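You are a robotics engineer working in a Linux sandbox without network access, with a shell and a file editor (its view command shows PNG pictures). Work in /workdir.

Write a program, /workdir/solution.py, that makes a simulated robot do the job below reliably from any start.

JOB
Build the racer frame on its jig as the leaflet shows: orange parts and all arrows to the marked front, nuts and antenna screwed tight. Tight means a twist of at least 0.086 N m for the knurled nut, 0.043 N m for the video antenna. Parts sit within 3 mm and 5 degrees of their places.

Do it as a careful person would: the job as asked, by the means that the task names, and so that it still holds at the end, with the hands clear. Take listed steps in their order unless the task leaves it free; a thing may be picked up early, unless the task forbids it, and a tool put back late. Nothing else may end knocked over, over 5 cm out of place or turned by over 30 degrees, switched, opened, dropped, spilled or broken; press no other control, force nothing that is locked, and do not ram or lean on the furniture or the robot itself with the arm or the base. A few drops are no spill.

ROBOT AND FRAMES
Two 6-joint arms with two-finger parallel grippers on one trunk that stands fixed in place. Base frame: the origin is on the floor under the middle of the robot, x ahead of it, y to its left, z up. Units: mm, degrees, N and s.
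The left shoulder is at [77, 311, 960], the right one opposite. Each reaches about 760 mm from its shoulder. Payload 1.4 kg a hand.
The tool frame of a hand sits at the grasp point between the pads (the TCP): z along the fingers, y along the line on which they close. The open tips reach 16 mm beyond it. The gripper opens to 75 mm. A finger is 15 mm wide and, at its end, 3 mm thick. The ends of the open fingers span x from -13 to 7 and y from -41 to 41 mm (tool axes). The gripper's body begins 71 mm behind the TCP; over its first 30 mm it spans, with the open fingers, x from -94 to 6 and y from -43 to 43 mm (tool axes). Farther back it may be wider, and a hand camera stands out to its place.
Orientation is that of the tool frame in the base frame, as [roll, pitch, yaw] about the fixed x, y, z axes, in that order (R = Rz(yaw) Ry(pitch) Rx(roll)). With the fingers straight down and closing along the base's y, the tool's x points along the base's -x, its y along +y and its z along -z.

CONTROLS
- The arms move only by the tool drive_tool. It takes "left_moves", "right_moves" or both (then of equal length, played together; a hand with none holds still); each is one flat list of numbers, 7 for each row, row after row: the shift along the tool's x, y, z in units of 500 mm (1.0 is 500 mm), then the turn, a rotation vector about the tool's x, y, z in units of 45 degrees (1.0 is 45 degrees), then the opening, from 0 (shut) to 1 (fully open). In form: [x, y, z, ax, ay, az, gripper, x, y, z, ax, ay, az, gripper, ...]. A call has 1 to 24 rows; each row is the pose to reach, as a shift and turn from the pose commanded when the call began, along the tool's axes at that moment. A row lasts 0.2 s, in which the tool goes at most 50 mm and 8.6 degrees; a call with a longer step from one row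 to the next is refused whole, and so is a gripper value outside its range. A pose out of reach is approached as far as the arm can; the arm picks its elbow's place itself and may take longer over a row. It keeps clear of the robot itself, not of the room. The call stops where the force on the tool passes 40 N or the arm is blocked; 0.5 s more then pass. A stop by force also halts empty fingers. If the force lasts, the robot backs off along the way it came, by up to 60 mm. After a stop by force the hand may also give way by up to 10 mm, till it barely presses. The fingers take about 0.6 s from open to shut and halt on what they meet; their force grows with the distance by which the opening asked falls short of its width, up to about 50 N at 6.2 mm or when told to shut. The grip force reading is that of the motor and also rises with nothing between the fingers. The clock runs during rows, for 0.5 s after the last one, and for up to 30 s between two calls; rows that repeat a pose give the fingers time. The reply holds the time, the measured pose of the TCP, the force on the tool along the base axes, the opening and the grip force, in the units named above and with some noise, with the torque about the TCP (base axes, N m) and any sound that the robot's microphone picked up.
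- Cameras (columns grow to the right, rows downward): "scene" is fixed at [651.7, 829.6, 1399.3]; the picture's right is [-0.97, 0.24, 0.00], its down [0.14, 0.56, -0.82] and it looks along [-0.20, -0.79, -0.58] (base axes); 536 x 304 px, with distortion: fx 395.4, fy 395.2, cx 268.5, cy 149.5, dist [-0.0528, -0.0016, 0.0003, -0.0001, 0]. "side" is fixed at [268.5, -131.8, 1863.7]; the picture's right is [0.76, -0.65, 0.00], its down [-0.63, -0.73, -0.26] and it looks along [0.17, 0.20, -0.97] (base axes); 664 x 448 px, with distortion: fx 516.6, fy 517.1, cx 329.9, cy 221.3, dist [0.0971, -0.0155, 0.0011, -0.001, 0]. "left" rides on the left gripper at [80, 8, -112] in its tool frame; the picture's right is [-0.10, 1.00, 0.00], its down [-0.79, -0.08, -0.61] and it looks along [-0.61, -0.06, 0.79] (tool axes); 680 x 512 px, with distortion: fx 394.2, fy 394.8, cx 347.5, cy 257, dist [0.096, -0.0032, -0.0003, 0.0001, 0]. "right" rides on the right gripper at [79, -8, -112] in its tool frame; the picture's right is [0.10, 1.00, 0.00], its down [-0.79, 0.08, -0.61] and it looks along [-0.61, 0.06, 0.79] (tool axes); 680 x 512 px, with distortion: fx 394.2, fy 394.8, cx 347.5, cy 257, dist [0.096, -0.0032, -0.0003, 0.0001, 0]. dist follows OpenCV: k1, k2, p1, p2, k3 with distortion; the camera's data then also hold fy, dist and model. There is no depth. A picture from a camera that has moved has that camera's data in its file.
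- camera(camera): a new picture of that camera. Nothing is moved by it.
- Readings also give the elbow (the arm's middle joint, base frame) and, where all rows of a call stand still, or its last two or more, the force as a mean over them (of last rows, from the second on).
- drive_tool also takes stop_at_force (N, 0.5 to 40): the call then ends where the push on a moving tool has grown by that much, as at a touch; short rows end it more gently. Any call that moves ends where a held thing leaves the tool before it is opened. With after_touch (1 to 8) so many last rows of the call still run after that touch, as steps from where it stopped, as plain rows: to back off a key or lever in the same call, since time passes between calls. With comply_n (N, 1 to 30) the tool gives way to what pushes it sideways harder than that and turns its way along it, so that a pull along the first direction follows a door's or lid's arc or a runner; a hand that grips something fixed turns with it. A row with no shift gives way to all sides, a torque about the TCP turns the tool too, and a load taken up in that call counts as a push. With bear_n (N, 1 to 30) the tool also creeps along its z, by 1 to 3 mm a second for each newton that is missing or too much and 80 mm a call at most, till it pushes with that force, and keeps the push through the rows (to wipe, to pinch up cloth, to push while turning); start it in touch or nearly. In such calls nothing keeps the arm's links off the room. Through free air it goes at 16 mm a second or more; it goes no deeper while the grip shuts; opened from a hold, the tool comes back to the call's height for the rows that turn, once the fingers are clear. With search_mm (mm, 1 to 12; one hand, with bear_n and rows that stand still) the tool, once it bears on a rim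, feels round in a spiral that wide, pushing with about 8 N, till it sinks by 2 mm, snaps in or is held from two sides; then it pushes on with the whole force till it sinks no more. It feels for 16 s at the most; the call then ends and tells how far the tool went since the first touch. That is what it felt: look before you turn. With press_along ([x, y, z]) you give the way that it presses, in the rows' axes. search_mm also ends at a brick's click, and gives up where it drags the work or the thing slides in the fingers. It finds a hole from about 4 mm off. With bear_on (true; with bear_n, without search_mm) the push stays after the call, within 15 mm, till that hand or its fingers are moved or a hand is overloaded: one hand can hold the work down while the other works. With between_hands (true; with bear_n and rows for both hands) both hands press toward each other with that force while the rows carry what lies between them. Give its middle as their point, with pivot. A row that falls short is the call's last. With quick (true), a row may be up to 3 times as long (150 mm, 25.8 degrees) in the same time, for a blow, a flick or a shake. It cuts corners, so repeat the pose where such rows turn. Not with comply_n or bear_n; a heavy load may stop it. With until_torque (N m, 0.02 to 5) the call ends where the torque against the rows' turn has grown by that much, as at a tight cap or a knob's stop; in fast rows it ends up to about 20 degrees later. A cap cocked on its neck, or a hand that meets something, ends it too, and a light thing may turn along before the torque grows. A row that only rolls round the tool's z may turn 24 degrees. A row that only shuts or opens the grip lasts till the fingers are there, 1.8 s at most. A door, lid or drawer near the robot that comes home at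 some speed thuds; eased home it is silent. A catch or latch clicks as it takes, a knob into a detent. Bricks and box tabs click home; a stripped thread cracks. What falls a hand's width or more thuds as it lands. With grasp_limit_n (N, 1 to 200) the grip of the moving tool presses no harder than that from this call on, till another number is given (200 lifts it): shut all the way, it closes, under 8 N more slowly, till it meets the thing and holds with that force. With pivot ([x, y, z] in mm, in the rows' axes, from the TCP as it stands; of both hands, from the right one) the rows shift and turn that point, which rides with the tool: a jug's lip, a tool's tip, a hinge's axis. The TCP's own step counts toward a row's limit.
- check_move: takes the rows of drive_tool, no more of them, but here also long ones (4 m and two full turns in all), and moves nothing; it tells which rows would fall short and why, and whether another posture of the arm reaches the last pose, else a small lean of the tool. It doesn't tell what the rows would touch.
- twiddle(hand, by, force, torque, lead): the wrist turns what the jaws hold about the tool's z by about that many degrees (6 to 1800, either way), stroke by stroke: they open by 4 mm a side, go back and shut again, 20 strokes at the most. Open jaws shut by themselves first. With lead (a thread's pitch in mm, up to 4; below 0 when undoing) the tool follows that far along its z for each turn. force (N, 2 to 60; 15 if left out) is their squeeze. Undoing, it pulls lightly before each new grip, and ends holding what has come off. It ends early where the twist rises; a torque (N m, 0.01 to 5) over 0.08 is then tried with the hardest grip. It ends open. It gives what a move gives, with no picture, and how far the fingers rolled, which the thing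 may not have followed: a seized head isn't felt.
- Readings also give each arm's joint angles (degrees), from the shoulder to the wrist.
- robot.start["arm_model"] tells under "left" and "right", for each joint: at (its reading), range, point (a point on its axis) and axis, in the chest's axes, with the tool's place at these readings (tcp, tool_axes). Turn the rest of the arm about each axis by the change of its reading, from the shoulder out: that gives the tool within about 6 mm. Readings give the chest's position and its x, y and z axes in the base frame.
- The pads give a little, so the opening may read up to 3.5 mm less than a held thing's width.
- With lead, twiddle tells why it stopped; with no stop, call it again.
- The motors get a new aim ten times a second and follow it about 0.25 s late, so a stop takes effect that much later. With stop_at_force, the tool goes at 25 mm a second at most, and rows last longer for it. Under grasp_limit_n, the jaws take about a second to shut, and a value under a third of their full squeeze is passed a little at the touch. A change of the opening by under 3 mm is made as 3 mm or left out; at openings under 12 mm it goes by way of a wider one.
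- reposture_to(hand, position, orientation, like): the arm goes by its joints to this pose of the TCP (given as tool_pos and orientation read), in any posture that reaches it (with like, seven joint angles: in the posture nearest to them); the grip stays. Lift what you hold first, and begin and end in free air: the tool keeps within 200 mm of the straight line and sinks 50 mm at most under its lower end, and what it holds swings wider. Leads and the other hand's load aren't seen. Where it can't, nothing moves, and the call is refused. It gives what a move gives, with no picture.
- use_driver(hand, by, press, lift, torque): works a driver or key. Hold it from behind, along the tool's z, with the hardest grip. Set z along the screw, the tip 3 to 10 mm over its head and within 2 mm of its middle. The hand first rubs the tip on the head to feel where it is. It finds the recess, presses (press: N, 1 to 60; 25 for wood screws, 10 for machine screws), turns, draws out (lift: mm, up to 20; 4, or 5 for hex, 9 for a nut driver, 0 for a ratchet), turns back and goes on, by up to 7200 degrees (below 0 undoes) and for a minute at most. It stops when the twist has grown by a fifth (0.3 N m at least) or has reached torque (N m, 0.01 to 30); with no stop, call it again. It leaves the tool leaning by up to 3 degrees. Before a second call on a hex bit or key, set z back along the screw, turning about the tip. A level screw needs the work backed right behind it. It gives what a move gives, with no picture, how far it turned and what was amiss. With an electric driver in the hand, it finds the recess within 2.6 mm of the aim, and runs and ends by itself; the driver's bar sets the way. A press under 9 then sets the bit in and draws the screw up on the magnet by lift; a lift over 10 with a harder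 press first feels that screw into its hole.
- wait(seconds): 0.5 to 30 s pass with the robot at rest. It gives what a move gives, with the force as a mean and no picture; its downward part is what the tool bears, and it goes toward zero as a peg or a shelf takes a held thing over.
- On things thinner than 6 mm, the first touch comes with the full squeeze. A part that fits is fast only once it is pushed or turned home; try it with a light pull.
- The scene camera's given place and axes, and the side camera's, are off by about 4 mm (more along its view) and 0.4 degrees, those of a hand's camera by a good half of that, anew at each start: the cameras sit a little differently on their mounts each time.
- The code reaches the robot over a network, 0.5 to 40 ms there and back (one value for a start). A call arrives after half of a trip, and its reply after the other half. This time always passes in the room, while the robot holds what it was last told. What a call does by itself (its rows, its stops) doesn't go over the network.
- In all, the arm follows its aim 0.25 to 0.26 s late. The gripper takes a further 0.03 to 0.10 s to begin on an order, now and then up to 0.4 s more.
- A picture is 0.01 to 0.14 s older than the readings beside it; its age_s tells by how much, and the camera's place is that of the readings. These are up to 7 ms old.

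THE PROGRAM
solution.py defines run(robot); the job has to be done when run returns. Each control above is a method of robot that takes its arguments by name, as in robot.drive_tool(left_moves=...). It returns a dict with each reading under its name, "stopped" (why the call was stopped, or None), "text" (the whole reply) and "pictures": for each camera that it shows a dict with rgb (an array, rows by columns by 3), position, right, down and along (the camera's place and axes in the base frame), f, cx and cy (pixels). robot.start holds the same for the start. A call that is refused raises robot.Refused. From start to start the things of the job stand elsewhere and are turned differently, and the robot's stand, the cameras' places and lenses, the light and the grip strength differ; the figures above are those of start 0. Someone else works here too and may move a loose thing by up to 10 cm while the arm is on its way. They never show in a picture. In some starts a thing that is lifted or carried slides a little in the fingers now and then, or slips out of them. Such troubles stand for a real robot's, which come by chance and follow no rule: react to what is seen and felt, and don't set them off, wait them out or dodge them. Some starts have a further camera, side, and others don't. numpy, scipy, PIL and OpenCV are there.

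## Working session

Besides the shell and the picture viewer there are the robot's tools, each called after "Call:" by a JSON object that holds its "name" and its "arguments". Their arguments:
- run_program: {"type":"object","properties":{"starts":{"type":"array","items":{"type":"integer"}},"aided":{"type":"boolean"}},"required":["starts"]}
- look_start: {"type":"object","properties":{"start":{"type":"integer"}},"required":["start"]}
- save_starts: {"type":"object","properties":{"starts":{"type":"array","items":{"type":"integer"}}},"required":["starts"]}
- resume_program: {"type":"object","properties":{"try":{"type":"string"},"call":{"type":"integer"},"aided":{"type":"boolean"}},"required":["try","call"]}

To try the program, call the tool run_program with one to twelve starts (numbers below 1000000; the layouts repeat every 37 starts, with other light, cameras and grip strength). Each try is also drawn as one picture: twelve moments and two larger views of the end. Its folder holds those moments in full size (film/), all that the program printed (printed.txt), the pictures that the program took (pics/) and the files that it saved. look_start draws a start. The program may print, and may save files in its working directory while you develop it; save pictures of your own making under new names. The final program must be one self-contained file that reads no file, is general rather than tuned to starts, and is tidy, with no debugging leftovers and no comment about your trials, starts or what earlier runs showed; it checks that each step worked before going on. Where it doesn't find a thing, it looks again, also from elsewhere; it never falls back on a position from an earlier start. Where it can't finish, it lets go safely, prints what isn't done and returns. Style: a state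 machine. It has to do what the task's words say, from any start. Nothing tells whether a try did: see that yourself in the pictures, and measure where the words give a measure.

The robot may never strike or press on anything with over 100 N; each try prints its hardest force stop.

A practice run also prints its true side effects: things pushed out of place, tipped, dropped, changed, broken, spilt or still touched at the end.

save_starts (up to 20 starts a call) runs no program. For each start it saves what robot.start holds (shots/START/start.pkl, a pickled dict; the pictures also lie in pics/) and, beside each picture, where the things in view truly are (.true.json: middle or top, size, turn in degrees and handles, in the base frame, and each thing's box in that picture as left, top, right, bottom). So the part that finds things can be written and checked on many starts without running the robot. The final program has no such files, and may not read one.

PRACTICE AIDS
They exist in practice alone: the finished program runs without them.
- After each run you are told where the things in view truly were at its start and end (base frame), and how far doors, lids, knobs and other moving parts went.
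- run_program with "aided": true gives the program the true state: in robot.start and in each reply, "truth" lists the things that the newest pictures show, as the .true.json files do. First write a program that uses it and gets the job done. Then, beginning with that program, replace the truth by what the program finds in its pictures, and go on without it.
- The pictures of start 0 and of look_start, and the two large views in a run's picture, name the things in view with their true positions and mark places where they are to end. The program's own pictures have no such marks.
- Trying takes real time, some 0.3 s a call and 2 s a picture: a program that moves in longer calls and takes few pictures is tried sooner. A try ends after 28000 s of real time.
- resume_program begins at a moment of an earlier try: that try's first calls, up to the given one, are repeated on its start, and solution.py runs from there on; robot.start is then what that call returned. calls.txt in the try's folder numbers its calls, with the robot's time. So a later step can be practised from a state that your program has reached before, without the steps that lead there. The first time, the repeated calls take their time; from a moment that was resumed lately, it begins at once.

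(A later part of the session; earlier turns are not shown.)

```bash
cd /workdir; ls; wc -l src/*; cat dev/cfg.json; cat src/70_plan.py
```

```text
dev
old
pics
runs
shots
solution.py
src
start0
view
   334 src/10_geom.py
   197 src/20_models.py
   322 src/30_vision.py
   351 src/40_arm.py
   118 src/50_kinds.py
   396 src/60_world.py
   346 src/70_plan.py
   364 src/75_skills.py
   211 src/80_job.py
  2639 total
{"max_wall":6500}


# ---------------------------------------------------------------- planning

OUTER_TIP, INNER_TIP, STUD = 62.5, 49.5, np.array([32.93, 0, 38.5])
REGRASP_COST = 5.0
ARMS_APART = 50


def raised(T, mm):
    return shift(z=mm) @ T


def hand_clearance(tool, opening, obstacles, rises=(0,)):
    """The hand's least distance from the obstacles, at each of some heights over a pose."""
    local = apply(inv(tool), obstacles)
    up, out = tool[2, :3], []
    middle = local - up * np.mean(rises)
    reach = np.abs(up) * np.ptp(rises) + 22
    local = local[(np.abs(middle[:, 0]) < 100 + reach[0]) & (np.abs(middle[:, 1]) < 68 + reach[1])
                  & (middle[:, 2] < 16 + reach[2])]
    for rise in rises:
        out.append(hand_distance(local - up * rise, opening).min(initial=22))
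    return np.array(out)


def pin_tips(thing, seat):
    """For each hole of a thing the tip of its pin, and how far over its seat it meets that."""
    holes = apply(seat, thing.kind.holes)
    far = np.abs(holes[:, :2]).max(1)
    tips = np.where(far > 45, 20 + STUD[2], np.where(far > 21, OUTER_TIP, INNER_TIP))
    return np.column_stack([holes[:, :2], tips]), tips - holes[:, 2]


def entry_height(thing, seat):
    """How far over its seat a thing meets its first and its last pin."""
    heights = pin_tips(thing, seat)[1]
    return heights.max(), heights.min()


class Station:
    """One place where a thing may lie, and what each arm and grasp would cost there."""

    def __init__(self, thing, T, arms, grasps, widths, obstacles, slack, seat=False, extra=0.0):
        self.thing, self.T, self.arms, self.widths, self.seat = thing, T, arms, widths, seat
        self.obstacles, self.extra, self.details = obstacles, extra, {}
        self.poses = T @ thing.kind.twins
        self.tools = tools = self.poses[:, None] @ grasps
        taken = np.arange(len(grasps)) >= len(thing.kind.grasps)
        self.slack = 1.0 * taken + slack
        top = entry_height(thing, T)[0] + 5 if seat else 10
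        slant = np.degrees(np.arccos(np.clip(-tools[..., 2, 2], -1, 1)))
        cost = (np.maximum(slant - 15, 0) / 30) ** 2 + 1.5 * np.maximum(tools[..., 2, 0], 0)
        cost = cost + seat * (0.5 * np.maximum(slant - 44, 0) + 12 * np.maximum(tools[..., 2, 0] - 0.15, 0))
        corners = np.array([hand_corners(w + 8) for w in widths])
        corners = np.einsum("knij,ncj->knci", tools[..., :3, :3], corners) + tools[..., None, :3, 3]
        over = corners[..., 2] - ground(corners, 3)
        tips, rest = over[..., [0, 1, 6, 7]].min(-1), over[..., [2, 3, 4, 5, 8, 9, 10, 11]].min(-1)
        lift = np.clip(np.maximum(0.5 - tips, 8.5 - rest), 0, 9) * taken * (not seat)
        cost = cost + np.where((tips + lift < -0.9) | (rest + lift < 8), np.inf, 1.2 * np.maximum(1.5 - tips - lift, 0) ** 2)
        cost = cost + 6 * np.abs(tools[..., 2, 1]) + 0.5 * lift
        self.cost = np.array([cost] * len(arms))
        self.release = thing.kind.thread.length if thing.kind.thread else 0.0
        for i, arm in enumerate(arms):
            room = np.inf
            for height in (0, top):
                q, left = arm.joints(shift(z=height) @ tools)
                room = np.minimum(room, np.minimum(left, 0.7 * (q[..., 2] / DEG - 35) + taken * 3))
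            self.cost[i] += np.where(room < 1.5, np.inf, 4 * np.exp(-np.maximum(room, 0) / 7))
            if seat and thing.kind.thread:
                self.cost[i] += sum(0.8 * np.roll(room < 1.5, k, 0) for k in range(1, 7))

    def check(self, arm, twin, grasp):
        """Tests one hold for collisions, once. Tells whether that had been done before."""
        if (twin, grasp) in self.details:
            return True
        tool, width = self.tools[twin, grasp], self.widths[grasp]
        slack = self.slack[grasp]
        if self.seat:
            first, last = entry_height(self.thing, self.T)
            rises = self.release + np.r_[0, np.arange(1.5, first + 14, 2.5)]
            gaps = np.minimum(*(hand_clearance(tool, w, self.obstacles, rises) for w in (width, width + 5)))
            gaps = np.minimum.accumulate(gaps[::-1])[::-1] + slack
            costs = np.where((gaps > 0.8) & (rises <= max(self.release, last - 5)), 0.2 * rises + 5 / np.maximum(gaps, 0.1) ** 1.5, np.inf)
            cost, detail = costs.min(), rises[costs.argmin()]
        else:
            around = np.vstack([self.obstacles, apply(self.poses[twin], self.thing.kind.cloud)])
            openings = (width + 13, width + 7)
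            gaps = [hand_clearance(tool, w, around, (0, 4, 9, 15, 23, 33)).min() for w in openings]
            gap = min(max(gaps), hand_clearance(tool, width, self.obstacles)[0] + 0.7) + slack
            cost, detail = 5 / gap ** 1.5 if gap > 0.8 else np.inf, openings[int(np.argmax(gaps))]
        self.details[twin, grasp] = detail
        self.cost[:, twin, grasp] += cost
        return False


class Move:
    """One carry: which arm takes the thing how, and where it brings it."""

    def __init__(self, cost, arm, grasp, source, target):
        self.cost, self.arm, self.grasp = cost, arm, grasp
        self.tool, self.opening = source
        self.station, twin = target
        self.thing = self.station.thing
        self.place, self.detail = self.station.poses[twin], self.station.details[twin, grasp]


def free_places(world, thing, obstacles):
    """Poses on bare parts of the board where a thing could be put down for a new grasp."""
    kind = thing.kind
    taken = [obstacles[obstacles[:, 2] > 0.5, :2], circle(40, 20), circle(75, 40), circle(105, 60) * [1, 0.9]]
    if world.kept_clear is not None:
        taken += [circle(r, 60, world.kept_clear) for r in (15, 30, 45, 60, 75)]
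    taken = np.vstack(taken)
    cell, corner = 2.0, np.array([-200.0, -360.0])
    free = on_board(np.stack(np.meshgrid(np.arange(170) * cell + corner[0], np.arange(360) * cell + corner[1],
                                         indexing="ij"), -1), 4).astype(np.uint8)
    i = ((taken - corner) / cell).round().astype(int)
    i = i[((i >= 0) & (i < free.shape)).all(1)]
    free[i[:, 0], i[:, 1]] = 0
    room = cv2.distanceTransform(cv2.erode(free, np.ones((2, 2), np.uint8)), cv2.DIST_L2, 5) * cell
    grid = np.array(list(itertools.product(range(-160, 101, 10), range(-320, 321, 10))), float)
    now = thing.holder.tool @ thing.T if thing.holder else thing.T
    hubs = np.array([apply(now, kind.middle)[:2], (-120, 135), (0, 135), (-120, -140), (-120, -250), (-140, 0)])
    rests = [rest for i, rest in enumerate(kind.rests) if i == 0 or norm(rest[2, :3] - now[2, :3]) < 0.5
             or i < kind.usual and lean(now) > 45 or not kind.twin and lean(now) > 45]
    for rest in rests:
        for yaw in range(0, max(1, kind.twin) if lean(rest) < 1 else 360, 15):
            lie = turn(z=yaw) @ pose(-apply(rest, kind.middle) * [1, 1, 0]) @ rest
            i = ((grid[:, None] + apply(lie, thin(kind.cloud, 70))[:, :2] - corner) / cell).round().astype(int)
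            gaps = room[np.clip(i[..., 0], 0, 169), np.clip(i[..., 1], 0, 359)].min(1)
            value = np.where(gaps < 7, 1e6, 8 * np.maximum(16 - gaps, 0))
            for k in {int(np.argmin(value + np.linalg.norm(grid - hub, axis=1))) for hub in hubs}:
                if gaps[k] >= 7:
                    yield shift(*grid[k]) @ lie, value[k] / 60 + (kind.colour == RED and not kind.twin and lean(rest) < 1)


def plan(world, thing, seat, shun=(), slack=0.0, without=()):
    """The first carry of the cheapest way to get a thing onto its seat (None: out of the way).

    Grasps like those in shun cost more; slack lets the hand come that much nearer to other things.
    """
    kind = thing.kind
    obstacles = world.obstacles(but=[thing, *without])
    arms, grasps, widths, costs = world.arms, kind.grasps, kind.widths, kind.costs
    if thing.holder:
        grasps, widths, costs = np.concatenate([grasps, [inv(thing.T)]]), np.r_[widths, thing.width], np.r_[costs, 0]

    def station(T, **more):
        return Station(thing, T, arms, grasps, widths, obstacles, slack, **more)

    hold = np.full((2, len(grasps)), np.inf)
    if thing.holder:
        source = None
        hold[arms.index(thing.holder), -1] = 0
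    else:
        source = station(thing.T)
        for i, arm in enumerate(arms):
            now = arm.tool
            if norm(now[:3, 3] - apply(thing.T, kind.middle)) < 130:
                source.cost[i] += 0.42 * np.linalg.norm(source.tools[..., :3, :3] - now[:3, :3], axis=(-1, -2)) - 0.8
            for tool in shun:
                source.cost[i] += 3 * (np.abs(source.tools[..., :3, :3] - tool[:3, :3]).max((-1, -2)) < 0.3)
    goals = [station(seat, seat=True)] if seat is not None else []
    move = cheapest(source, hold, [], goals, costs) if goals else None
    if move is None or move.cost > REGRASP_COST + 4:
        stops = [station(T, extra=extra) for T, extra in free_places(world, thing, obstacles)]
        move = cheapest(source, hold, stops, goals, costs) if goals else cheapest(source, hold, [], stops, costs)
    return move


def cheapest(source, hold, stops, goals, costs):
    """Searches chains of up to four carries; collisions are tested only along the best one."""
    stations = stops + goals
    if not goals:
        return None
    table = np.array([s.cost.min(1) for s in stations])
    extras = np.array([s.extra for s in stations])
    for _ in range(2500):
        holds = [source.cost.min(1) + costs if source else hold]
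        reached = []
        for _ in range(4 if stops else 1):
            total = (table + holds[-1]).reshape(len(table), -1)
            reached.append((total.min(1) + extras, total.argmin(1)))
            if stops:
                again = table[:len(stops)] + (reached[-1][0][:len(stops)] + REGRASP_COST)[:, None, None]
                holds.append(again.min(0) + costs)
                reached[-1] += (again.argmin(0),)
        ends = np.array([r[0][len(stops):] for r in reached])
        depth, goal = np.unravel_index(ends.argmin(), ends.shape)
        if not np.isfinite(ends.min()):
            return None
        at, tested = len(stops) + goal, True
        for layer in range(depth, -1, -1):
            arm, grasp = np.unravel_index(reached[layer][1][at], hold.shape)
            target = stations[at]
            before = reached[layer - 1][2][arm, grasp] if layer else None
            twins = []
            for index, place in ((at, target), (before, stations[before] if layer else source)):
                if place:
                    twins.append(int(place.cost[arm, :, grasp].argmin()))
                    tested &= place.check(arm, twins[-1], grasp)
                    if index is not None:
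                        table[index] = place.cost.min(1)
            at = before
        if tested:
            start = (source.tools[twins[1], grasp], source.details[twins[1], grasp]) if source else (None, None)
            return Move(ends.min(), target.arms[arm], grasp, start, (target, twins[0]))
    return None


def sweeps(arm, axis, grasp, opening, obstacles):
    """The runs of yaws, each clockwise, through which a hand can swing about an upright axis."""
    yaws = np.arange(180, -181, -5)
    tools = np.array([axis @ turn(z=yaw) @ grasp for yaw in yaws])
    q, room = arm.joints(tools)
    free = (room > 2.5) & (q[:, 2] > 37 * DEG)
    for i in np.flatnonzero(free):
        free[i] = (hand_clearance(tools[i], opening, obstacles)[0] > 1.2
                   and apply(tools[i], hand_corners(opening))[:, 2].min() > 10)
    return [run for run in np.split(yaws[free], np.flatnonzero(np.diff(yaws[free]) < -5) + 1) if len(run)]


def best_sweep(world, thing, opening):
    """The arm, grasp and yaws that turn a seated thing the farthest with the least lean."""
    kind, options = thing.kind, []
    axis, obstacles = pose((world.frame.T @ thing.goal)[:3, 3]), world.obstacles(but=[thing])
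    obstacles = obstacles[np.linalg.norm(obstacles[:, :2] - axis[:2, 3], axis=1) < 260]
    for tilt in range(0, 67, 6):
        for grasp, *_ in kind.holds(kind.touches[0], (0,), kind.widths[0], (kind.thread.depth,), 0, (tilt,)):
            for arm in world.arms:
                options += [(min(np.ptp(run), 200) - 0.7 * tilt, arm, grasp, run[0], run[-1])
                            for run in sweeps(arm, axis, grasp, opening, obstacles) if np.ptp(run) >= 30]
    if not options:
        raise Trouble(f"there is no room to turn the {kind.name}")
    return max(options, key=lambda option: option[0])[1:]


def within_reach(arm, tool):
    """The pose itself, or the nearest one toward (or away from) the shoulder that the arm reaches."""
    inward = unit((arm.stand[:3, 3] - tool[:3, 3]) * [1, 1, 0])
    ways = np.array([pose(inward * mm) @ tool for mm in sorted(range(-60, 200, 4), key=abs)])
    room = arm.joints(ways)[1]
    return ways[np.argmax(room > 0.5)] if room.max() > 0.5 else None


def eased(length, step):
    """Shares of a way, slow at both ends, none longer than step."""
    count = max(1, math.ceil(1.45 * length / step))
    t = (np.arange(count) + 1) / count
    return 0.2 * t + 0.8 * (1 - np.cos(math.pi * t)) / 2


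def straight(A, B, step=20):
    return [blend(A, B, t) for t in eased(max(norm(B[:3, 3] - A[:3, 3]), 4 * angle_between(A, B)), step)]


def swing(arm, A, B):
    """From A to B by the joints, but never lower than along a straight slope."""
    qa, qb = (backward(arm.reading(T))[0] for T in (A, B))
    length = max(norm(B[:3, 3] - A[:3, 3]) * 1.1, 5.6 * angle_between(A, B), 5 * np.abs(qb - qa).max() / DEG)
    path = []
    for t in eased(length, 42):
        T = arm.true(forward(qa + (qb - qa) * t)[0])
        higher = within_reach(arm, raised(T, max(0, A[2, 3] + (B[2, 3] - A[2, 3]) * t - T[2, 3])))
        path.append(T if higher is None else higher)
    return path[:-1] + [B]


def route(world, arm, goal, shy=True):
    """A way to a pose, as low as keeps the hand and its load clear (if shy, of the other arm too)."""
    start, obstacles = arm.tool, world.obstacles()
    tree = cKDTree(obstacles) if arm.held else None
    opening = max(arm.opening, arm.grip * OPEN)

    def gap(T):
        points = apply(T, hand_corners(opening))
        least = hand_clearance(T, opening, obstacles)[0]
        if arm.held:
            load = apply(T @ arm.held.T, arm.held.kind.cloud[::4])
            points = np.vstack([points, load])
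            least = min(least, tree.query(load, distance_upper_bound=22)[0].min())
        return min(least, (points[:, 2] - ground(points, 10)).min())

    best = None
    ends = min(gap(start), gap(goal), 8)
    apart = min(arm.spacing([start, goal], opening).min() - 5, ARMS_APART)
    top = max(start[2, 3], goal[2, 3])
    for height in (None, top, top + 15, top + 30, top + 50, top + 80, top + 120, top + 170):
        a, b = (T if height is None else within_reach(arm, raised(T, height - T[2, 3])) for T in (start, goal))
        if a is None or b is None:
            continue
        up, over, down = straight(start, a), swing(arm, a, b), straight(b, goal)
        need = 14 if norm(a[:3, 3] - b[:3, 3]) > 25 or angle_between(a, b) > 12 else ends - 1
        dense = [T for A, B in zip([a] + over, over) for T in between(A, B, 16, 7)]
        spare = min(min(gap(T) for T in dense) - need, min(gap(T) for T in up + down) - ends + 2,
                    (arm.spacing(up + dense + down, opening).min() - apart) * shy)
        if best is None or spare > best[0]:
            best = spare, up * (a is not start) + over + down * (b is not goal)
        if spare >= 0:
            break
    note('  route', arm.hand, 'to', goal[:3, 3], 'spare', best[0], 'height', height, 'rows', len(best[1]))  #D
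    return best[1]


def viewpoint(arm, target, distance):
    """A reachable pose from which the hand's camera sees a point, clear of the fingers."""
    ray = arm.mount[:3, 3] + distance * arm.mount[:3, :3] @ unit([0, -0.3, 1])
    bearing = math.degrees(math.atan2(*(np.asarray(target)[:2] - arm.stand[:2, 3])[::-1]))
    options = [(abs(tilt - 5) / 20 + abs(yaw) / 60, hand_pose(target, yaw, tilt) @ pose(-ray))
               for tilt in range(-20, 51, 5) for yaw in (0, bearing / 2, bearing)]
    room = arm.joints(np.array([T for _, T in options]))[1]
    value = np.array([cost for cost, _ in options]) + np.maximum(8 - room, 0)
    return options[value.argmin()][1] if room[value.argmin()] > 0 else None


def lookouts(world, arm, work, points):
    """Poses from which the idle arm's camera sees some points while the other hand works there, best first."""
    worker, target = arm.other, points.mean(0)
    rays = [mm * unit([u, v, 1]) for mm in (190, 240, 300, 370) for u in (-0.42, 0, 0.42) for v in (-0.33, -0.08)]
    turned = np.array([hand_pose(target, yaw, tilt) for yaw in range(-150, 151, 15) for tilt in range(0, 61, 10)])
    tools = np.concatenate([[arm.tool]] + [turned @ pose(-apply(arm.mount, ray)) for ray in rays])
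    room = arm.joints(tools)[1]
    tools, room = (a[(room > 1) & (tools[:, 2, 3] > 55) & ((tools @ arm.mount)[:, 2, 3] > 85)] for a in (tools, room))
    cameras = tools @ arm.mount
    sight = target - cameras[:, :3, 3]
    own = unit(target - (work[0] @ worker.mount)[:3, 3])
    apart = arm.spacing(tools, OPEN, np.array(work))
    cost = (np.linalg.norm(sight, axis=1) / 110 + 2.5 * (unit(sight) @ own) ** 2 + 12 * (unit(sight)[:, 2] + 0.55) ** 2
            + 1.5 * np.exp(-room / 6) + np.maximum(75 - apart, 0) / 25
            + np.minimum(np.linalg.norm(tools[:, :3, 3] - arm.tool[:3, 3], axis=1), 100) / 200)
    balls, obstacles = worker.balls(work[0][None], worker.opening)[0, :-4], world.obstacles()
    options = []
    for i in np.flatnonzero(apart > ARMS_APART)[np.argsort(cost[apart > ARMS_APART])][:150]:
        if len(options) > 8 and cost[i] > min(options)[0] + 0.5:
            break
        T = inv(cameras[i])
        seen = apply(T, points)
        fingers = worker.finger_bodies(T @ work[0]) + arm.finger_bodies(inv(arm.mount), OPEN)
        lost = (hidden(seen, fingers, 1) | behind_balls(seen, np.column_stack([apply(T, balls[:, :3]), balls[:, 3]]))
                | (np.abs(seen[:, :2]) > seen[:, 2:] * [0.75, 0.55]).any(1))
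        if hand_clearance(tools[i], OPEN, obstacles)[0] > 20:
            options.append((cost[i] + 5 * lost.mean(), i))
    i = min(options)[1] if options else 0  #D
    note('  lookout', arm.hand, tdesc(tools[i]), 'sight', sight[i], 'cos', float(unit(sight[i]) @ own), 'cost', min(options, default=[0])[0], cost[i], 'apart', apart[i], len(options))  #D
    return [tools[i] for _, i in sorted(options)]
```

```bash
cd /workdir; cat src/75_skills.py
```

```text
# ---------------------------------------------------------------- skills

SQUEEZE = 25
PITCH = 0.7
BRISK = dict(mm=100, degrees=24.5, quick=True)


def fly(arm, path, grip=None):
    """Brings a hand along a way through free air."""
    if not arm.move(path, grip, hold=1):
        raise Trouble("the hand was stopped on its way")
    arm.off(path[-1], np.zeros((1, 3)))  #D
    arm.retrim(0.25)


def step_aside(world, arm):
    """Draws a hand in free air straight back from the other arm, if that is near."""
    gaps, ways = arm.gaps([arm.tool], arm.opening)
    if gaps.min() < ARMS_APART:
        away = unit((np.exp(-gaps / 8)[..., None] * unit(ways)).sum((0, 1, 2)))
        goal = within_reach(arm, pose(30 * away) @ arm.tool)
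        if goal is not None and min(hand_clearance(T, arm.opening, world.obstacles())[0] for T in (arm.tool, goal)) > 12:
            arm.move(straight(arm.tool, goal))


def park(world, arm):
    rest = hand_pose(apply(arm.stand, (200, 167 if arm.hand == "left" else -167, 15)), 0, 0)
    if norm(arm.tool[:3, 3] - rest[:3, 3]) > 70:
        step_aside(world, arm)
        fly(arm, route(world, arm, rest))


def travel(world, arm, goal, grip=None):
    """Brings a hand to a pose, after sending the other one away if that is near its way."""
    path = route(world, arm, goal, False)
    way = path + [raised(goal, -40)]
    apart = arm.spacing(way, max(arm.opening, grip or 0)).min()
    if apart < ARMS_APART or apart < 2 * ARMS_APART and arm.meets_other(way):
        park(world, arm.other)
    fly(arm, path, grip)


def watch(world, arm, work, points):
    """Posts the idle arm where it sees some points while this one works in some poses."""
    idle = arm.other
    for post in lookouts(world, idle, work, points)[:12]:
        there = norm(post[:3, 3] - idle.tool[:3, 3]) < 1 and angle_between(post, idle.tool) < 1
        path = [post] if there else route(world, idle, post)
        nearer = pose(10 * unit((post[:3, 3] - work[0][:3, 3]) * [1, 1, 0]))
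        note('  watch way', idle.spacing(path, OPEN).min())  #D
        if not idle.meets_other(path, [nearer @ T for T in work]):
            if not there:
                fly(idle, path, OPEN)
            return
    park(world, idle)
    raise Trouble("the other hand finds no place to watch from")


def rise(arm, mm, grip=None):
    """Goes straight up, or as nearly so as the arm reaches."""
    start = arm.tool
    path = [within_reach(arm, T) for T in straight(start, raised(start, mm), 14)]
    return arm.move([T for T in path if T is not None] or [start], grip)


def moved(kind, A, B):
    """The farthest that any point of a thing lies apart in two poses."""
    points = kind.cloud[::9] if kind.twin else kind.cloud[::9] * [0, 0, 1]
    return np.linalg.norm(apply(A, points) - apply(B, points), axis=1).max()


def reach_for(world, move):
    """Brings the open fingers round a thing. Tells whether it still lay where it was planned for."""
    arm, thing, planned = move.arm, move.thing, move.thing.T
    grasp = inv(planned) @ move.tool
    hover = within_reach(arm, raised(move.tool, 40))
    travel(world, arm, hover, move.opening)
    for height in (40, 14, 0):
        if height < 40:
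            arm.settle(raised(thing.T @ grasp, height), 1.0 if height == 0 else 2, 0.8 if height == 0 else 3)
        world.look(arm, wanted=thing)
        if not thing.lying or moved(thing.kind, thing.T, planned) > (3 if height else 5):
            rise(arm, 40 - height)
            return False
    sideways, height = arm.off(thing.T @ grasp, np.zeros((1, 3)))
    if sideways > 1.3 or abs(height) > 1.1:
        arm.settle(thing.T @ grasp, 1.0, 0.8)
    return True


def grip(world, move):
    """Shuts the fingers on a thing and lifts it a little."""
    arm, thing, width = move.arm, move.thing, move.thing.kind.widths[move.grasp]
    arm.jaws(0, 5, grasp_limit_n=SQUEEZE)
    note('gripped', thing.kind.name, arm.opening, 'for', width)  #D
    if not max(width - 5, 1.2) < arm.opening < width + 2.5:
        arm.jaws(width + 10)
        raise Trouble(f"the {thing.kind.name} is not rightly between the fingers")
    cloud = apply(inv(world.frame.T) @ thing.T, thing.kind.cloud)
    among_pins = cloud[np.abs(cloud[:, :2]).max(1) < OUTER + 4, 2]
    T = inv(arm.tool) @ thing.T
    thing.set(T, carry(spread(1.0, 1.5), pose(thing.kind.middle)) + carry(spread(0, np.array([0, 3, 0])), inv(T) @ shift(z=12)))
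    thing.holder, thing.width, thing.goal, arm.held = arm, width, None, thing
    rise(arm, max(25, OUTER_TIP + 8 - among_pins.min(initial=OUTER_TIP)))
    world.look(arm)
    check_hold(arm)


def slipped(arm):
    return arm.held is not None and arm.opening < max(arm.held.width - 6, 1.2)


def check_hold(arm):
    if slipped(arm):
        raise Trouble(f"the {arm.held.kind.name} has slipped out")


def let_go(world, arm, opening, T=None):
    """Opens the fingers; the thing is then taken to lie at T, or where it is."""
    thing = arm.held
    T = thing.place if T is None else T
    thing.set(T, doubt_about(T, thing.kind.middle, [1, 1, 1], [1, 1, 1.5]))
    thing.holder = arm.held = None
    arm.jaws(opening)


def set_down(world, move):
    arm, thing, place = move.arm, move.thing, move.place
    travel(world, arm, raised(place @ inv(thing.T), 20))
    check_hold(arm)
    world.look(arm)
    low = apply(inv(place @ inv(thing.T)), apply(place, thing.kind.middle) * [1, 1, 0])[None]
    corners = apply(place @ inv(thing.T), hand_corners(move.detail))
    lift = max(0.3, (np.where(hand_corners(0)[:, 2] > 0, 0.5, 7) - corners[:, 2] + ground(corners, 3)).max())
    arm.settle(raised(place @ inv(thing.T), lift + 6), 2, 2, 3, low)
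    arm.settle(raised(place @ inv(thing.T), lift), 2, 0.9, 3, low)
    let_go(world, arm, move.detail, place)
    rise(arm, 40)
    world.look(arm, wanted=thing)


class Fitting:
    """Brings a held thing down over its pins, watched by both hands' cameras.

    The frame lies loose in its jig and tips at a light push on one pin. So the holes are
    lined up in free air, dipped only a little, and go deeper once the pictures show them on.
    """

    def __init__(self, world, thing, seat):
        self.world, self.thing, self.seat, self.arm = world, thing, seat, thing.holder
        self.rest = world.frame.T
        self.tips, self.levels = pin_tips(thing, seat)
        self.seen = False

    def tool_at(self, height):
        return raised(self.rest @ self.seat, height) @ inv(self.thing.T)

    def holes(self):
        return apply(self.thing.T, self.thing.kind.holes)

    def gauge(self, level):
        """For the holes that meet their pins at a level: the worst miss, and the depth on them."""
        d = (apply(inv(self.world.frame.T) @ self.thing.place, self.thing.kind.holes) - self.tips)[np.abs(self.levels - level) < 1]
        note('  gauge', level, d.mean(0), 'worst', np.linalg.norm(d[:, :2], axis=1).max(), 'frame', twist(inv(self.rest) @ self.world.frame.T) * [1, 1, 1, 57, 57, 57], self.seen)  #D
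        return np.linalg.norm(d[:, :2], axis=1).max(), -d[:, 2].mean()

    def look(self, touched):
        world = self.world
        if touched:
            world.disturb(1.5)
        fits = world.look(self.arm, self.arm.other)
        check_hold(self.arm)
        self.seen = world.sees_frame(fits)
        if self.seen and self.gauge(self.levels.max())[1] < -1:
            self.rest = world.frame.T

    def approach(self):
        world, arm, first = self.world, self.arm, self.levels.max()
        travel(world, arm, self.tool_at(first + 12))
        check_hold(arm)
        part = apply(raised(self.rest @ self.seat, first), thin(self.thing.kind.cloud, 40))
        pins = apply(self.rest, np.vstack([self.tips - down * UP for down in np.linspace(0, 12, 24 // len(self.tips))]))
        watch(world, arm, [self.tool_at(h) for h in (first, 0, first + 30)], np.vstack([part, pins]))
        self.look(False)

    def line_up(self, level, touched):
        for _ in range(4):
            if min(self.arm.joints(self.tool_at(h))[1] for h in (level + 4, level - 4)) < 0:
                raise Trouble(f"the {self.thing.kind.name} is out of reach of its pins in this grasp")
            self.arm.settle(self.tool_at(level + 3.5), 0.6, 1.5, 5, self.holes())
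            self.look(touched)
            miss, depth = self.gauge(level)
            if miss < 0.75 and self.seen:
                break
            touched = depth > -1

    def dip(self, level):
        """Dips the holes onto their pins. Tells whether they went on."""
        for _ in range(3):
            self.arm.trim_for_descent()
            self.lower(level - 2.7)
            self.look(True)
            miss, depth = self.gauge(level)
            if self.seen and depth > 1.4 and miss < 1.4:
                return True
            if miss > (1.1 if depth > -1 else 1.5) or angle_between(self.rest, self.world.frame.T) > 2:
                break
        note('not engaged')  #D
        return False

    def lower(self, height):
        if not self.arm.move([self.tool_at(height)], mm=8, degrees=2):
            raise Trouble(f"the {self.thing.kind.name} ran into something")
        return self.arm.off(self.tool_at(height), self.holes())

    def enter(self, level):
        for attempt in range(6):
            self.line_up(level, attempt > 0 or level < self.levels.max() - 1)
            if self.dip(level):
                return
            self.lower(level + 7)
        raise Trouble(f"the {self.thing.kind.name} does not go onto its pins")

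    def slide(self, start, end):
        for height in np.linspace(start, end, 2 + int(abs(start - end) / 9))[1:]:
            self.arm.retrim(np.array([0.5, 0.5, 0.3, 0.3, 0.3, 0.3]))
            self.lower(height)
        self.look(True)
        self.gauge(self.levels.min())

    def run(self, release):
        self.approach()
        first, last = self.levels.max(), self.levels.min()
        self.enter(first)
        if last < first - 1:
            self.enter(last)
        self.slide(last - 3, release)


def start_thread(world, arm, axis):
    """Gives the held thing its first turn, so that it has caught its thread when it is let go."""
    park(world, arm.other)
    grasp = inv(axis) @ arm.tool
    runs = sweeps(arm, axis, grasp, arm.held.width + 5, world.obstacles())
    end = min((run[-1] for run in runs if run[0] >= -10 > run[-1]), default=0)
    note('first turn', end)  #D
    arm.move([axis @ shift(z=PITCH * end * t / 360) @ turn(z=end * t) @ grasp for t in eased(abs(end), 12)], **BRISK)


class Screwing:
    """Turns a nut or the antenna down its thread, stroke by stroke.

    The far threads are out of an upright hand's reach, so the fingers may lean, and a stroke
    swings the whole hand about the thread's axis. The squeeze bounds the twist: the pads
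    slip before a thread is harmed.
    """

    def __init__(self, world, thing):
        self.world, self.thing, self.thread = world, thing, thing.kind.thread
        self.width = thing.kind.widths[0]
        self.opening = self.width + 9
        self.arm, self.grasp, self.first, self.last = best_sweep(world, thing, self.opening)
        self.contact = apply(inv(self.grasp), thing.kind.touches[:1])
        self.axis = pose((world.frame.T @ thing.goal)[:3, 3])
        note('NOTE sweep', self.arm.hand, tdesc(self.tool_at(self.first)), self.first, self.last)  #D

    def height(self):
        """How far the thing stands over its seat."""
        return (inv(self.world.frame.T @ self.thing.goal) @ self.thing.T)[2, 3]

    def tool_at(self, yaw, lift=0.0):
        return self.axis @ shift(z=max(0, self.height()) + lift) @ turn(z=yaw) @ self.grasp

    def arc(self, start, end, step, lift=0.0):
        return [self.tool_at(start + (end - start) * t, lift) for t in eased(abs(end - start), step)]

    def look(self):
        world = self.world
        world.disturb(0.4)
        fits = world.look(self.arm, wanted=self.thing)
        if lean(world.frame.T) < 1:
            self.axis = pose((world.frame.T @ self.thing.goal)[:3, 3])
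        note('  height', self.height(), twist(inv(self.axis) @ self.thing.T) * [1, 1, 1, 57, 57, 57], 'frame', twist(world.frame.T) * [1, 1, 1, 57, 57, 57], getattr(fits.get(self.thing), 'share', 0), true_turn(self.thing, world))  #D

    def approach(self):
        world, arm, kind = self.world, self.arm, self.thing.kind
        lift = kind.cloud[:, 2].max() - kind.touches[0][2] + self.thread.depth + 8
        way = [self.tool_at(yaw, lift) for yaw in np.linspace(self.last, self.first, 9)]
        if arm.spacing(way, self.opening).min() < 2 * ARMS_APART:
            park(world, arm.other)
        travel(world, arm, way[0], self.opening)
        self.look()
        arm.move(self.arc(self.last, self.first, 20, lift), hold=1, **BRISK)
        self.look()
        arm.retrim()
        arm.settle(self.tool_at(self.first), 1.5, 1.2, 4, self.contact)

    def swing_back(self, start):
        """Opens the fingers and brings them round to where a stroke begins."""
        arm = self.arm
        if not arm.move(self.arc(start, self.first, 22), self.opening, wait=1, **BRISK):
            raise Trouble("the hand ran into something")
        sideways, height = arm.off(self.tool_at(self.first), self.contact)
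        arm.retrim(0.5)
        if sideways > 2.5 or abs(height) > 2.2:
            arm.settle(self.tool_at(self.first), 1.5, 1.5, 3, self.contact)

    def check_grip(self):
        note('  stroke open', self.arm.opening, self.arm.squeeze, 'T', self.arm.torque, 'F', self.arm.force, self.arm.stop)  #D
        if abs(self.arm.opening - self.width + 1) > 4 or "left the tool" in self.arm.stop:
            raise Trouble(f"the fingers lost the {self.thing.kind.name}")

    def spin(self):
        """One stroke with a light squeeze."""
        arm, thing = self.arm, self.thing
        if not arm.move(self.arc(self.first, self.last, 20), self.width - 1.6, wait=1, grasp_limit_n=200, **BRISK):
            raise Trouble(f"the {thing.kind.name} does not turn")
        arm.off(self.tool_at(self.last), self.contact)  #D
        self.check_grip()
        thing.T = thing.T @ shift(z=-np.clip(self.height(), 0, PITCH * (self.first - self.last) / 380))
        thing.loosen(spread(np.array([0, 0, 0.2]), np.array([0, 0, 12])))
        self.swing_back(self.last)

    def run_down(self):
        """Spins the thing till it stands on its seat or sinks no more."""
        stalls = 0
        while self.height() > 0.15 and stalls < 2:
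            before = self.height()
            strokes = math.ceil(np.clip(before / PITCH * 380, 200, 500) / (self.first - self.last))
            for _ in range(strokes):
                self.spin()
            self.look()
            stalls += before - self.height() < 0.2

    def tighten(self):
        """One slow stroke with a hard squeeze. Tells whether the twist rose to the thread's torque."""
        arm, trim = self.arm, self.arm.trim
        end = max(self.last, self.first - 100)
        way = [self.tool_at(yaw) for yaw in np.linspace(self.first, end, 21)[1:]]
        arm.move(way, 0, degrees=8, wait=2, grasp_limit_n=self.thread.squeeze, until_torque=self.thread.torque)
        self.check_grip()
        firm, arm.trim = "torque" in arm.stop, trim
        self.thing.loosen(spread(np.array([0, 0, 0.15]), np.array([0, 0, 12])))
        yaw = self.first + wrap(heading(arm.tool @ inv(self.tool_at(self.first))))
        self.swing_back(yaw)
        self.look()  #D
        note('NOTE tighten', firm, 'after', self.first - yaw, true_turn(self.thing, self.world))  #D
        return firm

    def run(self):
        self.approach()
        self.run_down()
        stops = 0
        for _ in range(5):
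            stops = stops + 1 if self.tighten() else 0
            if stops == 2:
                break
        self.look()
        rise(self.arm, 30)
        note('NOTE screwed', stops, self.height())  #D
        if self.height() > 1.5:
            raise Trouble(f"the {self.thing.kind.name} is not tight on its seat")
```

```bash
cd /workdir; cat src/80_job.py; cat dev/hook.py
```

```text
# ---------------------------------------------------------------- the job

def seat_of_motor(x, y):
    return shift(80 * x, 80 * y, 20) @ turn(z=math.degrees(math.atan2(y, x)))


STEPS = ([("blue", seat_of_motor(1, y)) for y in (-1, 1)] + [("orange", seat_of_motor(-1, y)) for y in (-1, 1)]
         + [("clamp", shift(z=25)), ("speed", shift(z=27)), ("flight", shift(z=35)),
            ("tail", shift(OUTER, 0, 20)), ("cage", shift(-OUTER, 0, 20)), ("top", shift(z=51))]
         + [("nut", shift(x * OUTER, y * OUTER, 53)) for x in (1, -1) for y in (1, -1)]
         + [("antenna", shift(OUTER + STUD[0], 0, 51.6))])
SURVEY = [(1, 0, 0), (1, 0, -250), (1, -160, -270), (0, 0, 0), (0, -50, 230), (0, -140, 60)]
SEARCH = np.array(list(itertools.product((-140, 10), range(-330, 331, 132))), float)


def seen(thing, fits):
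    return thing in fits and fits[thing].share > SEEN_WELL - 0.1


class Builder:
    """The job as a state machine: each state does one thing and returns the next state."""

    PATIENCE = 90

    def __init__(self, robot):
        self.world = World(robot)
        self.steps = list(STEPS)
        self.thing = self.move = None
        self.lookups, self.shun = [], []
        self.effort = self.blocks = 0

    def run(self, state):
        while state:
            checkpoint(self, state)  #D
            try:
                self.effort += 1
                state = state()
            except Trouble as trouble:
                note('TROUBLE', trouble)  #D
                self.effort += 5
                state = self.recover
            if state and self.effort > self.PATIENCE:
                state = self.give_up

    def view(self, arm, x, y, distance=300, wanted=None):
        """Looks at a point of the board. Gives the fits."""
        tool = viewpoint(arm, (x, y, 0), distance)
        if tool is None:
            return {}
        travel(self.world, arm, tool, None if arm.held else OPEN)
        return self.world.look(arm, wanted=wanted)

    def survey(self):
        for side, x, y in SURVEY:
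            self.view(self.world.arms[side], x, y)
        return self.choose

    def choose(self):
        """Plans the next carry."""
        if not self.steps:
            return self.finish
        world, (key, seat) = self.world, self.steps[0]
        for arm in world.arms:
            if arm.held and arm.held.kind is not world.kinds[key]:
                return self.carry(plan(world, arm.held, None))
        world.kept_clear = None
        if self.thing and self.thing.goal is not None:
            return self.check
        free = [t for t in world.things if t.kind is world.kinds[key] and t.goal is None]
        known = [t for t in free if t.holder] or [t for t in free if t is self.thing and t.lying] or [t for t in free if t.lying]
        if not known:
            self.thing = self.thing or free[0]
            return self.search
        self.lookups = []
        known.sort(key=lambda thing: norm(thing.place[:2, 3] - seat[:2, 3]))
        for self.thing in known:
            move = plan(world, self.thing, world.frame.T @ seat, self.shun, min(self.blocks // 2, 2))
            if move:
                return self.carry(move)
        return self.make_way

    def carry(self, move):
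        if move is None:
            raise Trouble("there is no place to put a thing down")
        self.move = move
        tell_plan(self)  #D
        return self.fetch if move.thing.lying else self.mount if move.station.seat else self.put_down

    def make_way(self):
        """With no way to the seat: puts the thing down, looks for it anew, or clears a neighbour away."""
        world, thing = self.world, self.thing
        note('NOTE make way', thing.kind.name, self.blocks)  #D
        self.blocks += 1
        self.effort += 3
        if thing.holder:
            return self.carry(plan(world, thing, None, slack=min(self.blocks // 2, 2)))
        if self.blocks % 2 == 0:
            tree = cKDTree(apply(thing.T, thing.kind.cloud))
            gaps = {t: tree.query(apply(t.T, t.kind.cloud))[0].min() for t in world.lying() if t.goal is None and t is not thing}
            near = sorted((t for t in gaps if gaps[t] < 45), key=gaps.get)
            if near and plan(world, thing, world.frame.T @ self.steps[0][1], without=near):
                world.kept_clear = apply(thing.T, thing.kind.middle)[:2]
                for move in filter(None, (plan(world, t, None) for t in near)):
                    return self.carry(move)
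        thing.lose()
        return self.search

    def search(self):
        """Looks for the thing where it was last, then ever farther from there."""
        if not self.lookups:
            last = np.array([-80, -200]) if self.thing.last is None else self.thing.last[:2]
            spots = SEARCH + RNG.uniform(-25, 25, SEARCH.shape)
            self.lookups = [last] + sorted(spots, key=lambda spot: norm(spot - last))
        x, y = self.lookups.pop(0)
        arm = min(self.world.arms, key=lambda a: abs(a.stand[1, 3] - y) + RNG.uniform(0, 150))
        self.view(arm, x, y, RNG.uniform(230, 290), self.thing)
        return self.choose

    def fetch(self):
        self.shun.append(self.move.tool)
        if reach_for(self.world, self.move):
            grip(self.world, self.move)
        self.shun.pop()
        return self.choose

    def put_down(self):
        set_down(self.world, self.move)
        return self.choose

    def mount(self):
        world, thing, arm, release = self.world, self.thing, self.move.arm, self.move.detail
        seat = inv(world.frame.T) @ self.move.place
        Fitting(world, thing, seat).run(release)
        if thing.kind.thread:
            start_thread(world, arm, world.frame.T @ seat)
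        let_go(world, arm, thing.width + 5, world.frame.T @ raised(seat, release if thing.kind.thread else 0))
        thing.goal = seat
        rise(arm, entry_height(thing, seat)[0] + 10)
        return self.check

    def check(self):
        """Sees whether the thing sits on its pins; if not, it is fetched anew from where it is."""
        world, thing = self.world, self.thing
        world.disturb(1.0)
        near = [arm for arm in world.arms if norm(arm.tool[:2, 3]) < 330]
        fits = world.look(*near, wanted=thing)
        for arm in world.arms:
            if not (seen(thing, fits) and self.on_pins()):
                world.disturb(1.0)
                fits = self.view(arm, *thing.goal[:2, 3], 220, thing) or fits
        note('SEATED', thing.kind.name, twist(inv(world.frame.T @ thing.goal) @ thing.T) * [1, 1, 1, 57, 57, 57], 'frame', twist(world.frame.T) * [1, 1, 1, 57, 57, 57], getattr(fits.get(thing), 'share', 0))  #D
        if not seen(thing, fits):
            thing.lose()
            raise Trouble(f"the {thing.kind.name} is not seen on the frame")
        if not self.on_pins():
            thing.goal = None
            raise Trouble(f"the {thing.kind.name} does not sit on its pins")
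        return self.screw if thing.kind.thread else self.advance

    def on_pins(self):
        thing, thread = self.thing, self.thing.kind.thread
        off = apply(inv(self.world.frame.T) @ thing.T, thing.kind.holes) - apply(thing.goal, thing.kind.holes)
        return np.linalg.norm(off[:, :2], axis=1).max() < 2.2 and off[:, 2].max() < (thread.length + 2.2 if thread else 1.5)

    def screw(self):
        Screwing(self.world, self.thing).run()
        return self.advance

    def advance(self):
        self.world.build_in(self.thing)
        self.steps.pop(0)
        self.thing, self.shun, self.effort, self.blocks = None, [], 0, 0
        return self.choose

    def recover(self):
        """Frees the hands from the work after a mishap."""
        world = self.world
        for arm in world.arms:
            if slipped(arm):
                arm.held.lose()
            if not arm.held and arm.grip * OPEN < arm.opening + 1 < 25:
                arm.jaws(arm.opening + 9)
            if arm.tool[2, 3] < 130:
                rise(arm, 40)
            step_aside(world, arm)
        world.disturb(1.0)
        world.look(*[arm for arm in world.arms if arm.tool[2, 3] < 200], wanted=self.thing)
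        return self.choose

    def give_up(self):
        """Puts down what is held and tells what is left."""
        world = self.world
        for arm in world.arms:
            with contextlib.suppress(Trouble):
                move = plan(world, arm.held, None, slack=2) if arm.held else None
                if move:
                    set_down(world, move)
        print("Not done:", ", ".join(world.kinds[key].name for key, _ in self.steps))
        return self.finish()

    def finish(self):
        for arm in self.world.arms:
            with contextlib.suppress(Trouble):
                park(self.world, arm)


def run(robot):
    builder = Builder(robot)
    builder.run(builder.survey)
import pickle,os,time,json,traceback
class Spy:
    def __init__(s,robot): s.r=robot;s.start=robot.start;s.Refused=robot.Refused;s.truth=None;s.all={}
    def __getattr__(s,name):
        f=getattr(s.r,name)
        def call(**k):
            r=f(**k);NOTE['calls']+=1;NOTE['t']=r.get('t',NOTE['t'])
            if r.get('truth') and name=='camera': 
                s.truth=r['truth']
                for t in s.truth:
                    s.all={k:v for k,v in s.all.items() if not(v['name']==t['name'] and (t['name'][:3] not in('ora','blu','knu') or norm(np.array(v['centre'])-t['centre'])<12))};s.all[t['name'],tuple(t['centre'])]=t
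            if name!='camera':
                extra=[l for l in r.get('text','').split('\n') if l and not l.startswith(('left_','right_','chest','t:','left joints allow','right joints allow','every row is','truth'))]
                if extra: note('  REPLY',name,' | '.join(extra)[:330])
            if name=='camera' and CFG.get('raw',1): RAW[k['camera']]=r['pictures'][k['camera']]
            return r
        return call
RAW={}
CFG=json.load(open('/workdir/dev/cfg.json'))
class P(pickle.Pickler):
    def persistent_id(s,o):
        if isinstance(o,Spy) or type(o).__name__=='NoRobot': return ('robot',)
        if isinstance(o,type) and globals().get(o.__name__) is o: return ('cls',o.__name__)
        if isinstance(o,Kind) and o.name!='bottom plate': return ('kind',o.name)
        if isinstance(o,Station): return ('none',)
class U(pickle.Unpickler):
    def persistent_load(s,p):
        if p[0]=='robot': return s.robot
        if p[0]=='cls': return globals()[p[1]]
        if p[0]=='none': return None
        return [k for k in s.kinds.values() if k.name==p[1]][0]
def load_state(path,robot):
    u=U(open(path,'rb'));u.robot=robot;u.kinds=all_kinds();return u.load()
def checkpoint(builder,state):
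    note('STATE',state.__name__,'wall',round(time.time()-T0),'cpu',round(time.process_time()))
    if state.__name__ in CFG.get('keep',('choose','screw')): P(open(f"ck{NOTE['calls']:04d}.pkl",'wb')).dump((builder,state.__name__,FILM['n']))
    if NOTE['calls']>CFG.get('max_calls',1e9) or len(STEPS)-len(builder.steps)>=CFG.get('max_steps',99) or os.path.exists('stop') or os.path.exists('/workdir/stop') or time.time()-T0>CFG.get('max_wall',1e9): raise KeyboardInterrupt
_look=World.look
def look(self,*arms,wanted=None):
    if CFG.get('raw',1):
        import io;b=io.BytesIO();P(b).dump((self,arms,wanted))
    n=FILM['n'];RAW.clear();out=_look(self,*arms,wanted=wanted)
    if CFG.get('raw',1):
        import zlib
        pics={k:{**p,'rgb':cv2.imencode('.png',p['rgb'])[1]} for k,p in RAW.items()}
        pickle.dump((zlib.compress(b.getvalue(),1),pics,self.robot.truth),open(f'l{n:03d}.pkl','wb'))
    return out
World.look=look
Builder.defaults=dict(lookups=[],shun=[],effort=0)
def run(robot):
    global T0;T0=time.time()
    spy=Spy(robot);NOTE['file']=open('log.txt','w');FILM['dir']='.'
    try:
        if robot.start.get('t',0)>0:
            path=CFG['resume'];builder,name,FILM['n']=load_state(path,spy);NOTE['calls']=int(path[-8:-4]);state=getattr(builder,name);builder.__dict__.update({**Builder.defaults,**builder.__dict__})
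        else: builder=Builder(spy);state=builder.survey
        if 'prepare' in globals(): state=prepare(builder,state) or state
        builder.run(state)
    except KeyboardInterrupt: print('halted')
    except Exception: note(traceback.format_exc());print(traceback.format_exc()[-600:])
    note('END');print('steps left',len(builder.steps))
def trace(arm,aims):
    with open('trace.txt','a') as f: f.write(json.dumps([NOTE['calls'],arm.hand,[backward(a)[0].round(6).tolist() for a in [arm.aim]+list(aims)],backward(arm.read)[0].round(6).tolist(),arm.force.tolist(),arm.torque.tolist(),NOTE['t'],arm.held is not None])+'\n')
TK={'orange motor arm':((-44,0,20),0),'blue motor arm':((-44,0,20),0),'arm clamp':((0,0,1),90),'top plate':((0,0,2),90),'speed controller':((0,0,4),90),'flight controller':((0,0,4),90),'knurled nut':((0,0,5),0),'camera cage':((-19.7,0,15.3),90),'tail mount':((18.2,0,19.4),90),'video antenna':((0,0,27),90),'bottom plate':((0,0,40),90)}
def truth_report(world,truth,org):
    out=[]
    for th in world.lying():
        c,yaw=TK[th.kind.name];p=apply(th.T,c);ts=[t for t in truth or [] if t['name']==th.kind.name]
        if ts:
            t=min(ts,key=lambda t:norm(np.array(t['centre'])-org-p));d=p-(np.array(t['centre'])-org)
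            out.append(f"{th.kind.name[:6]} {d[0]:.1f},{d[1]:.1f},{d[2]:.1f}"+(f",{wrap((heading(th.T)-t['yaw']-yaw)*360/th.kind.twin)*th.kind.twin/360:.0f}d" if th.kind.twin else '')+(f" tilt{t['tilt']}/{lean(th.T):.0f}" if t['tilt'] or lean(th.T)>2 else ''))
    return '; '.join(out)
_choose=Builder.choose
def choose(self):
    st=int(os.getcwd().split('start')[1])%37
    org=np.array(json.load(open('/workdir/dev/origins.json'))[st])
    if self.world.robot.truth: note('TRUTH',truth_report(self.world,list(self.world.robot.all.values()),org),'| missing',[t.kind.name for t in self.world.missing()])
    if CFG.get('survey_only'): raise KeyboardInterrupt
    return _choose(self)
Builder.choose=choose
```

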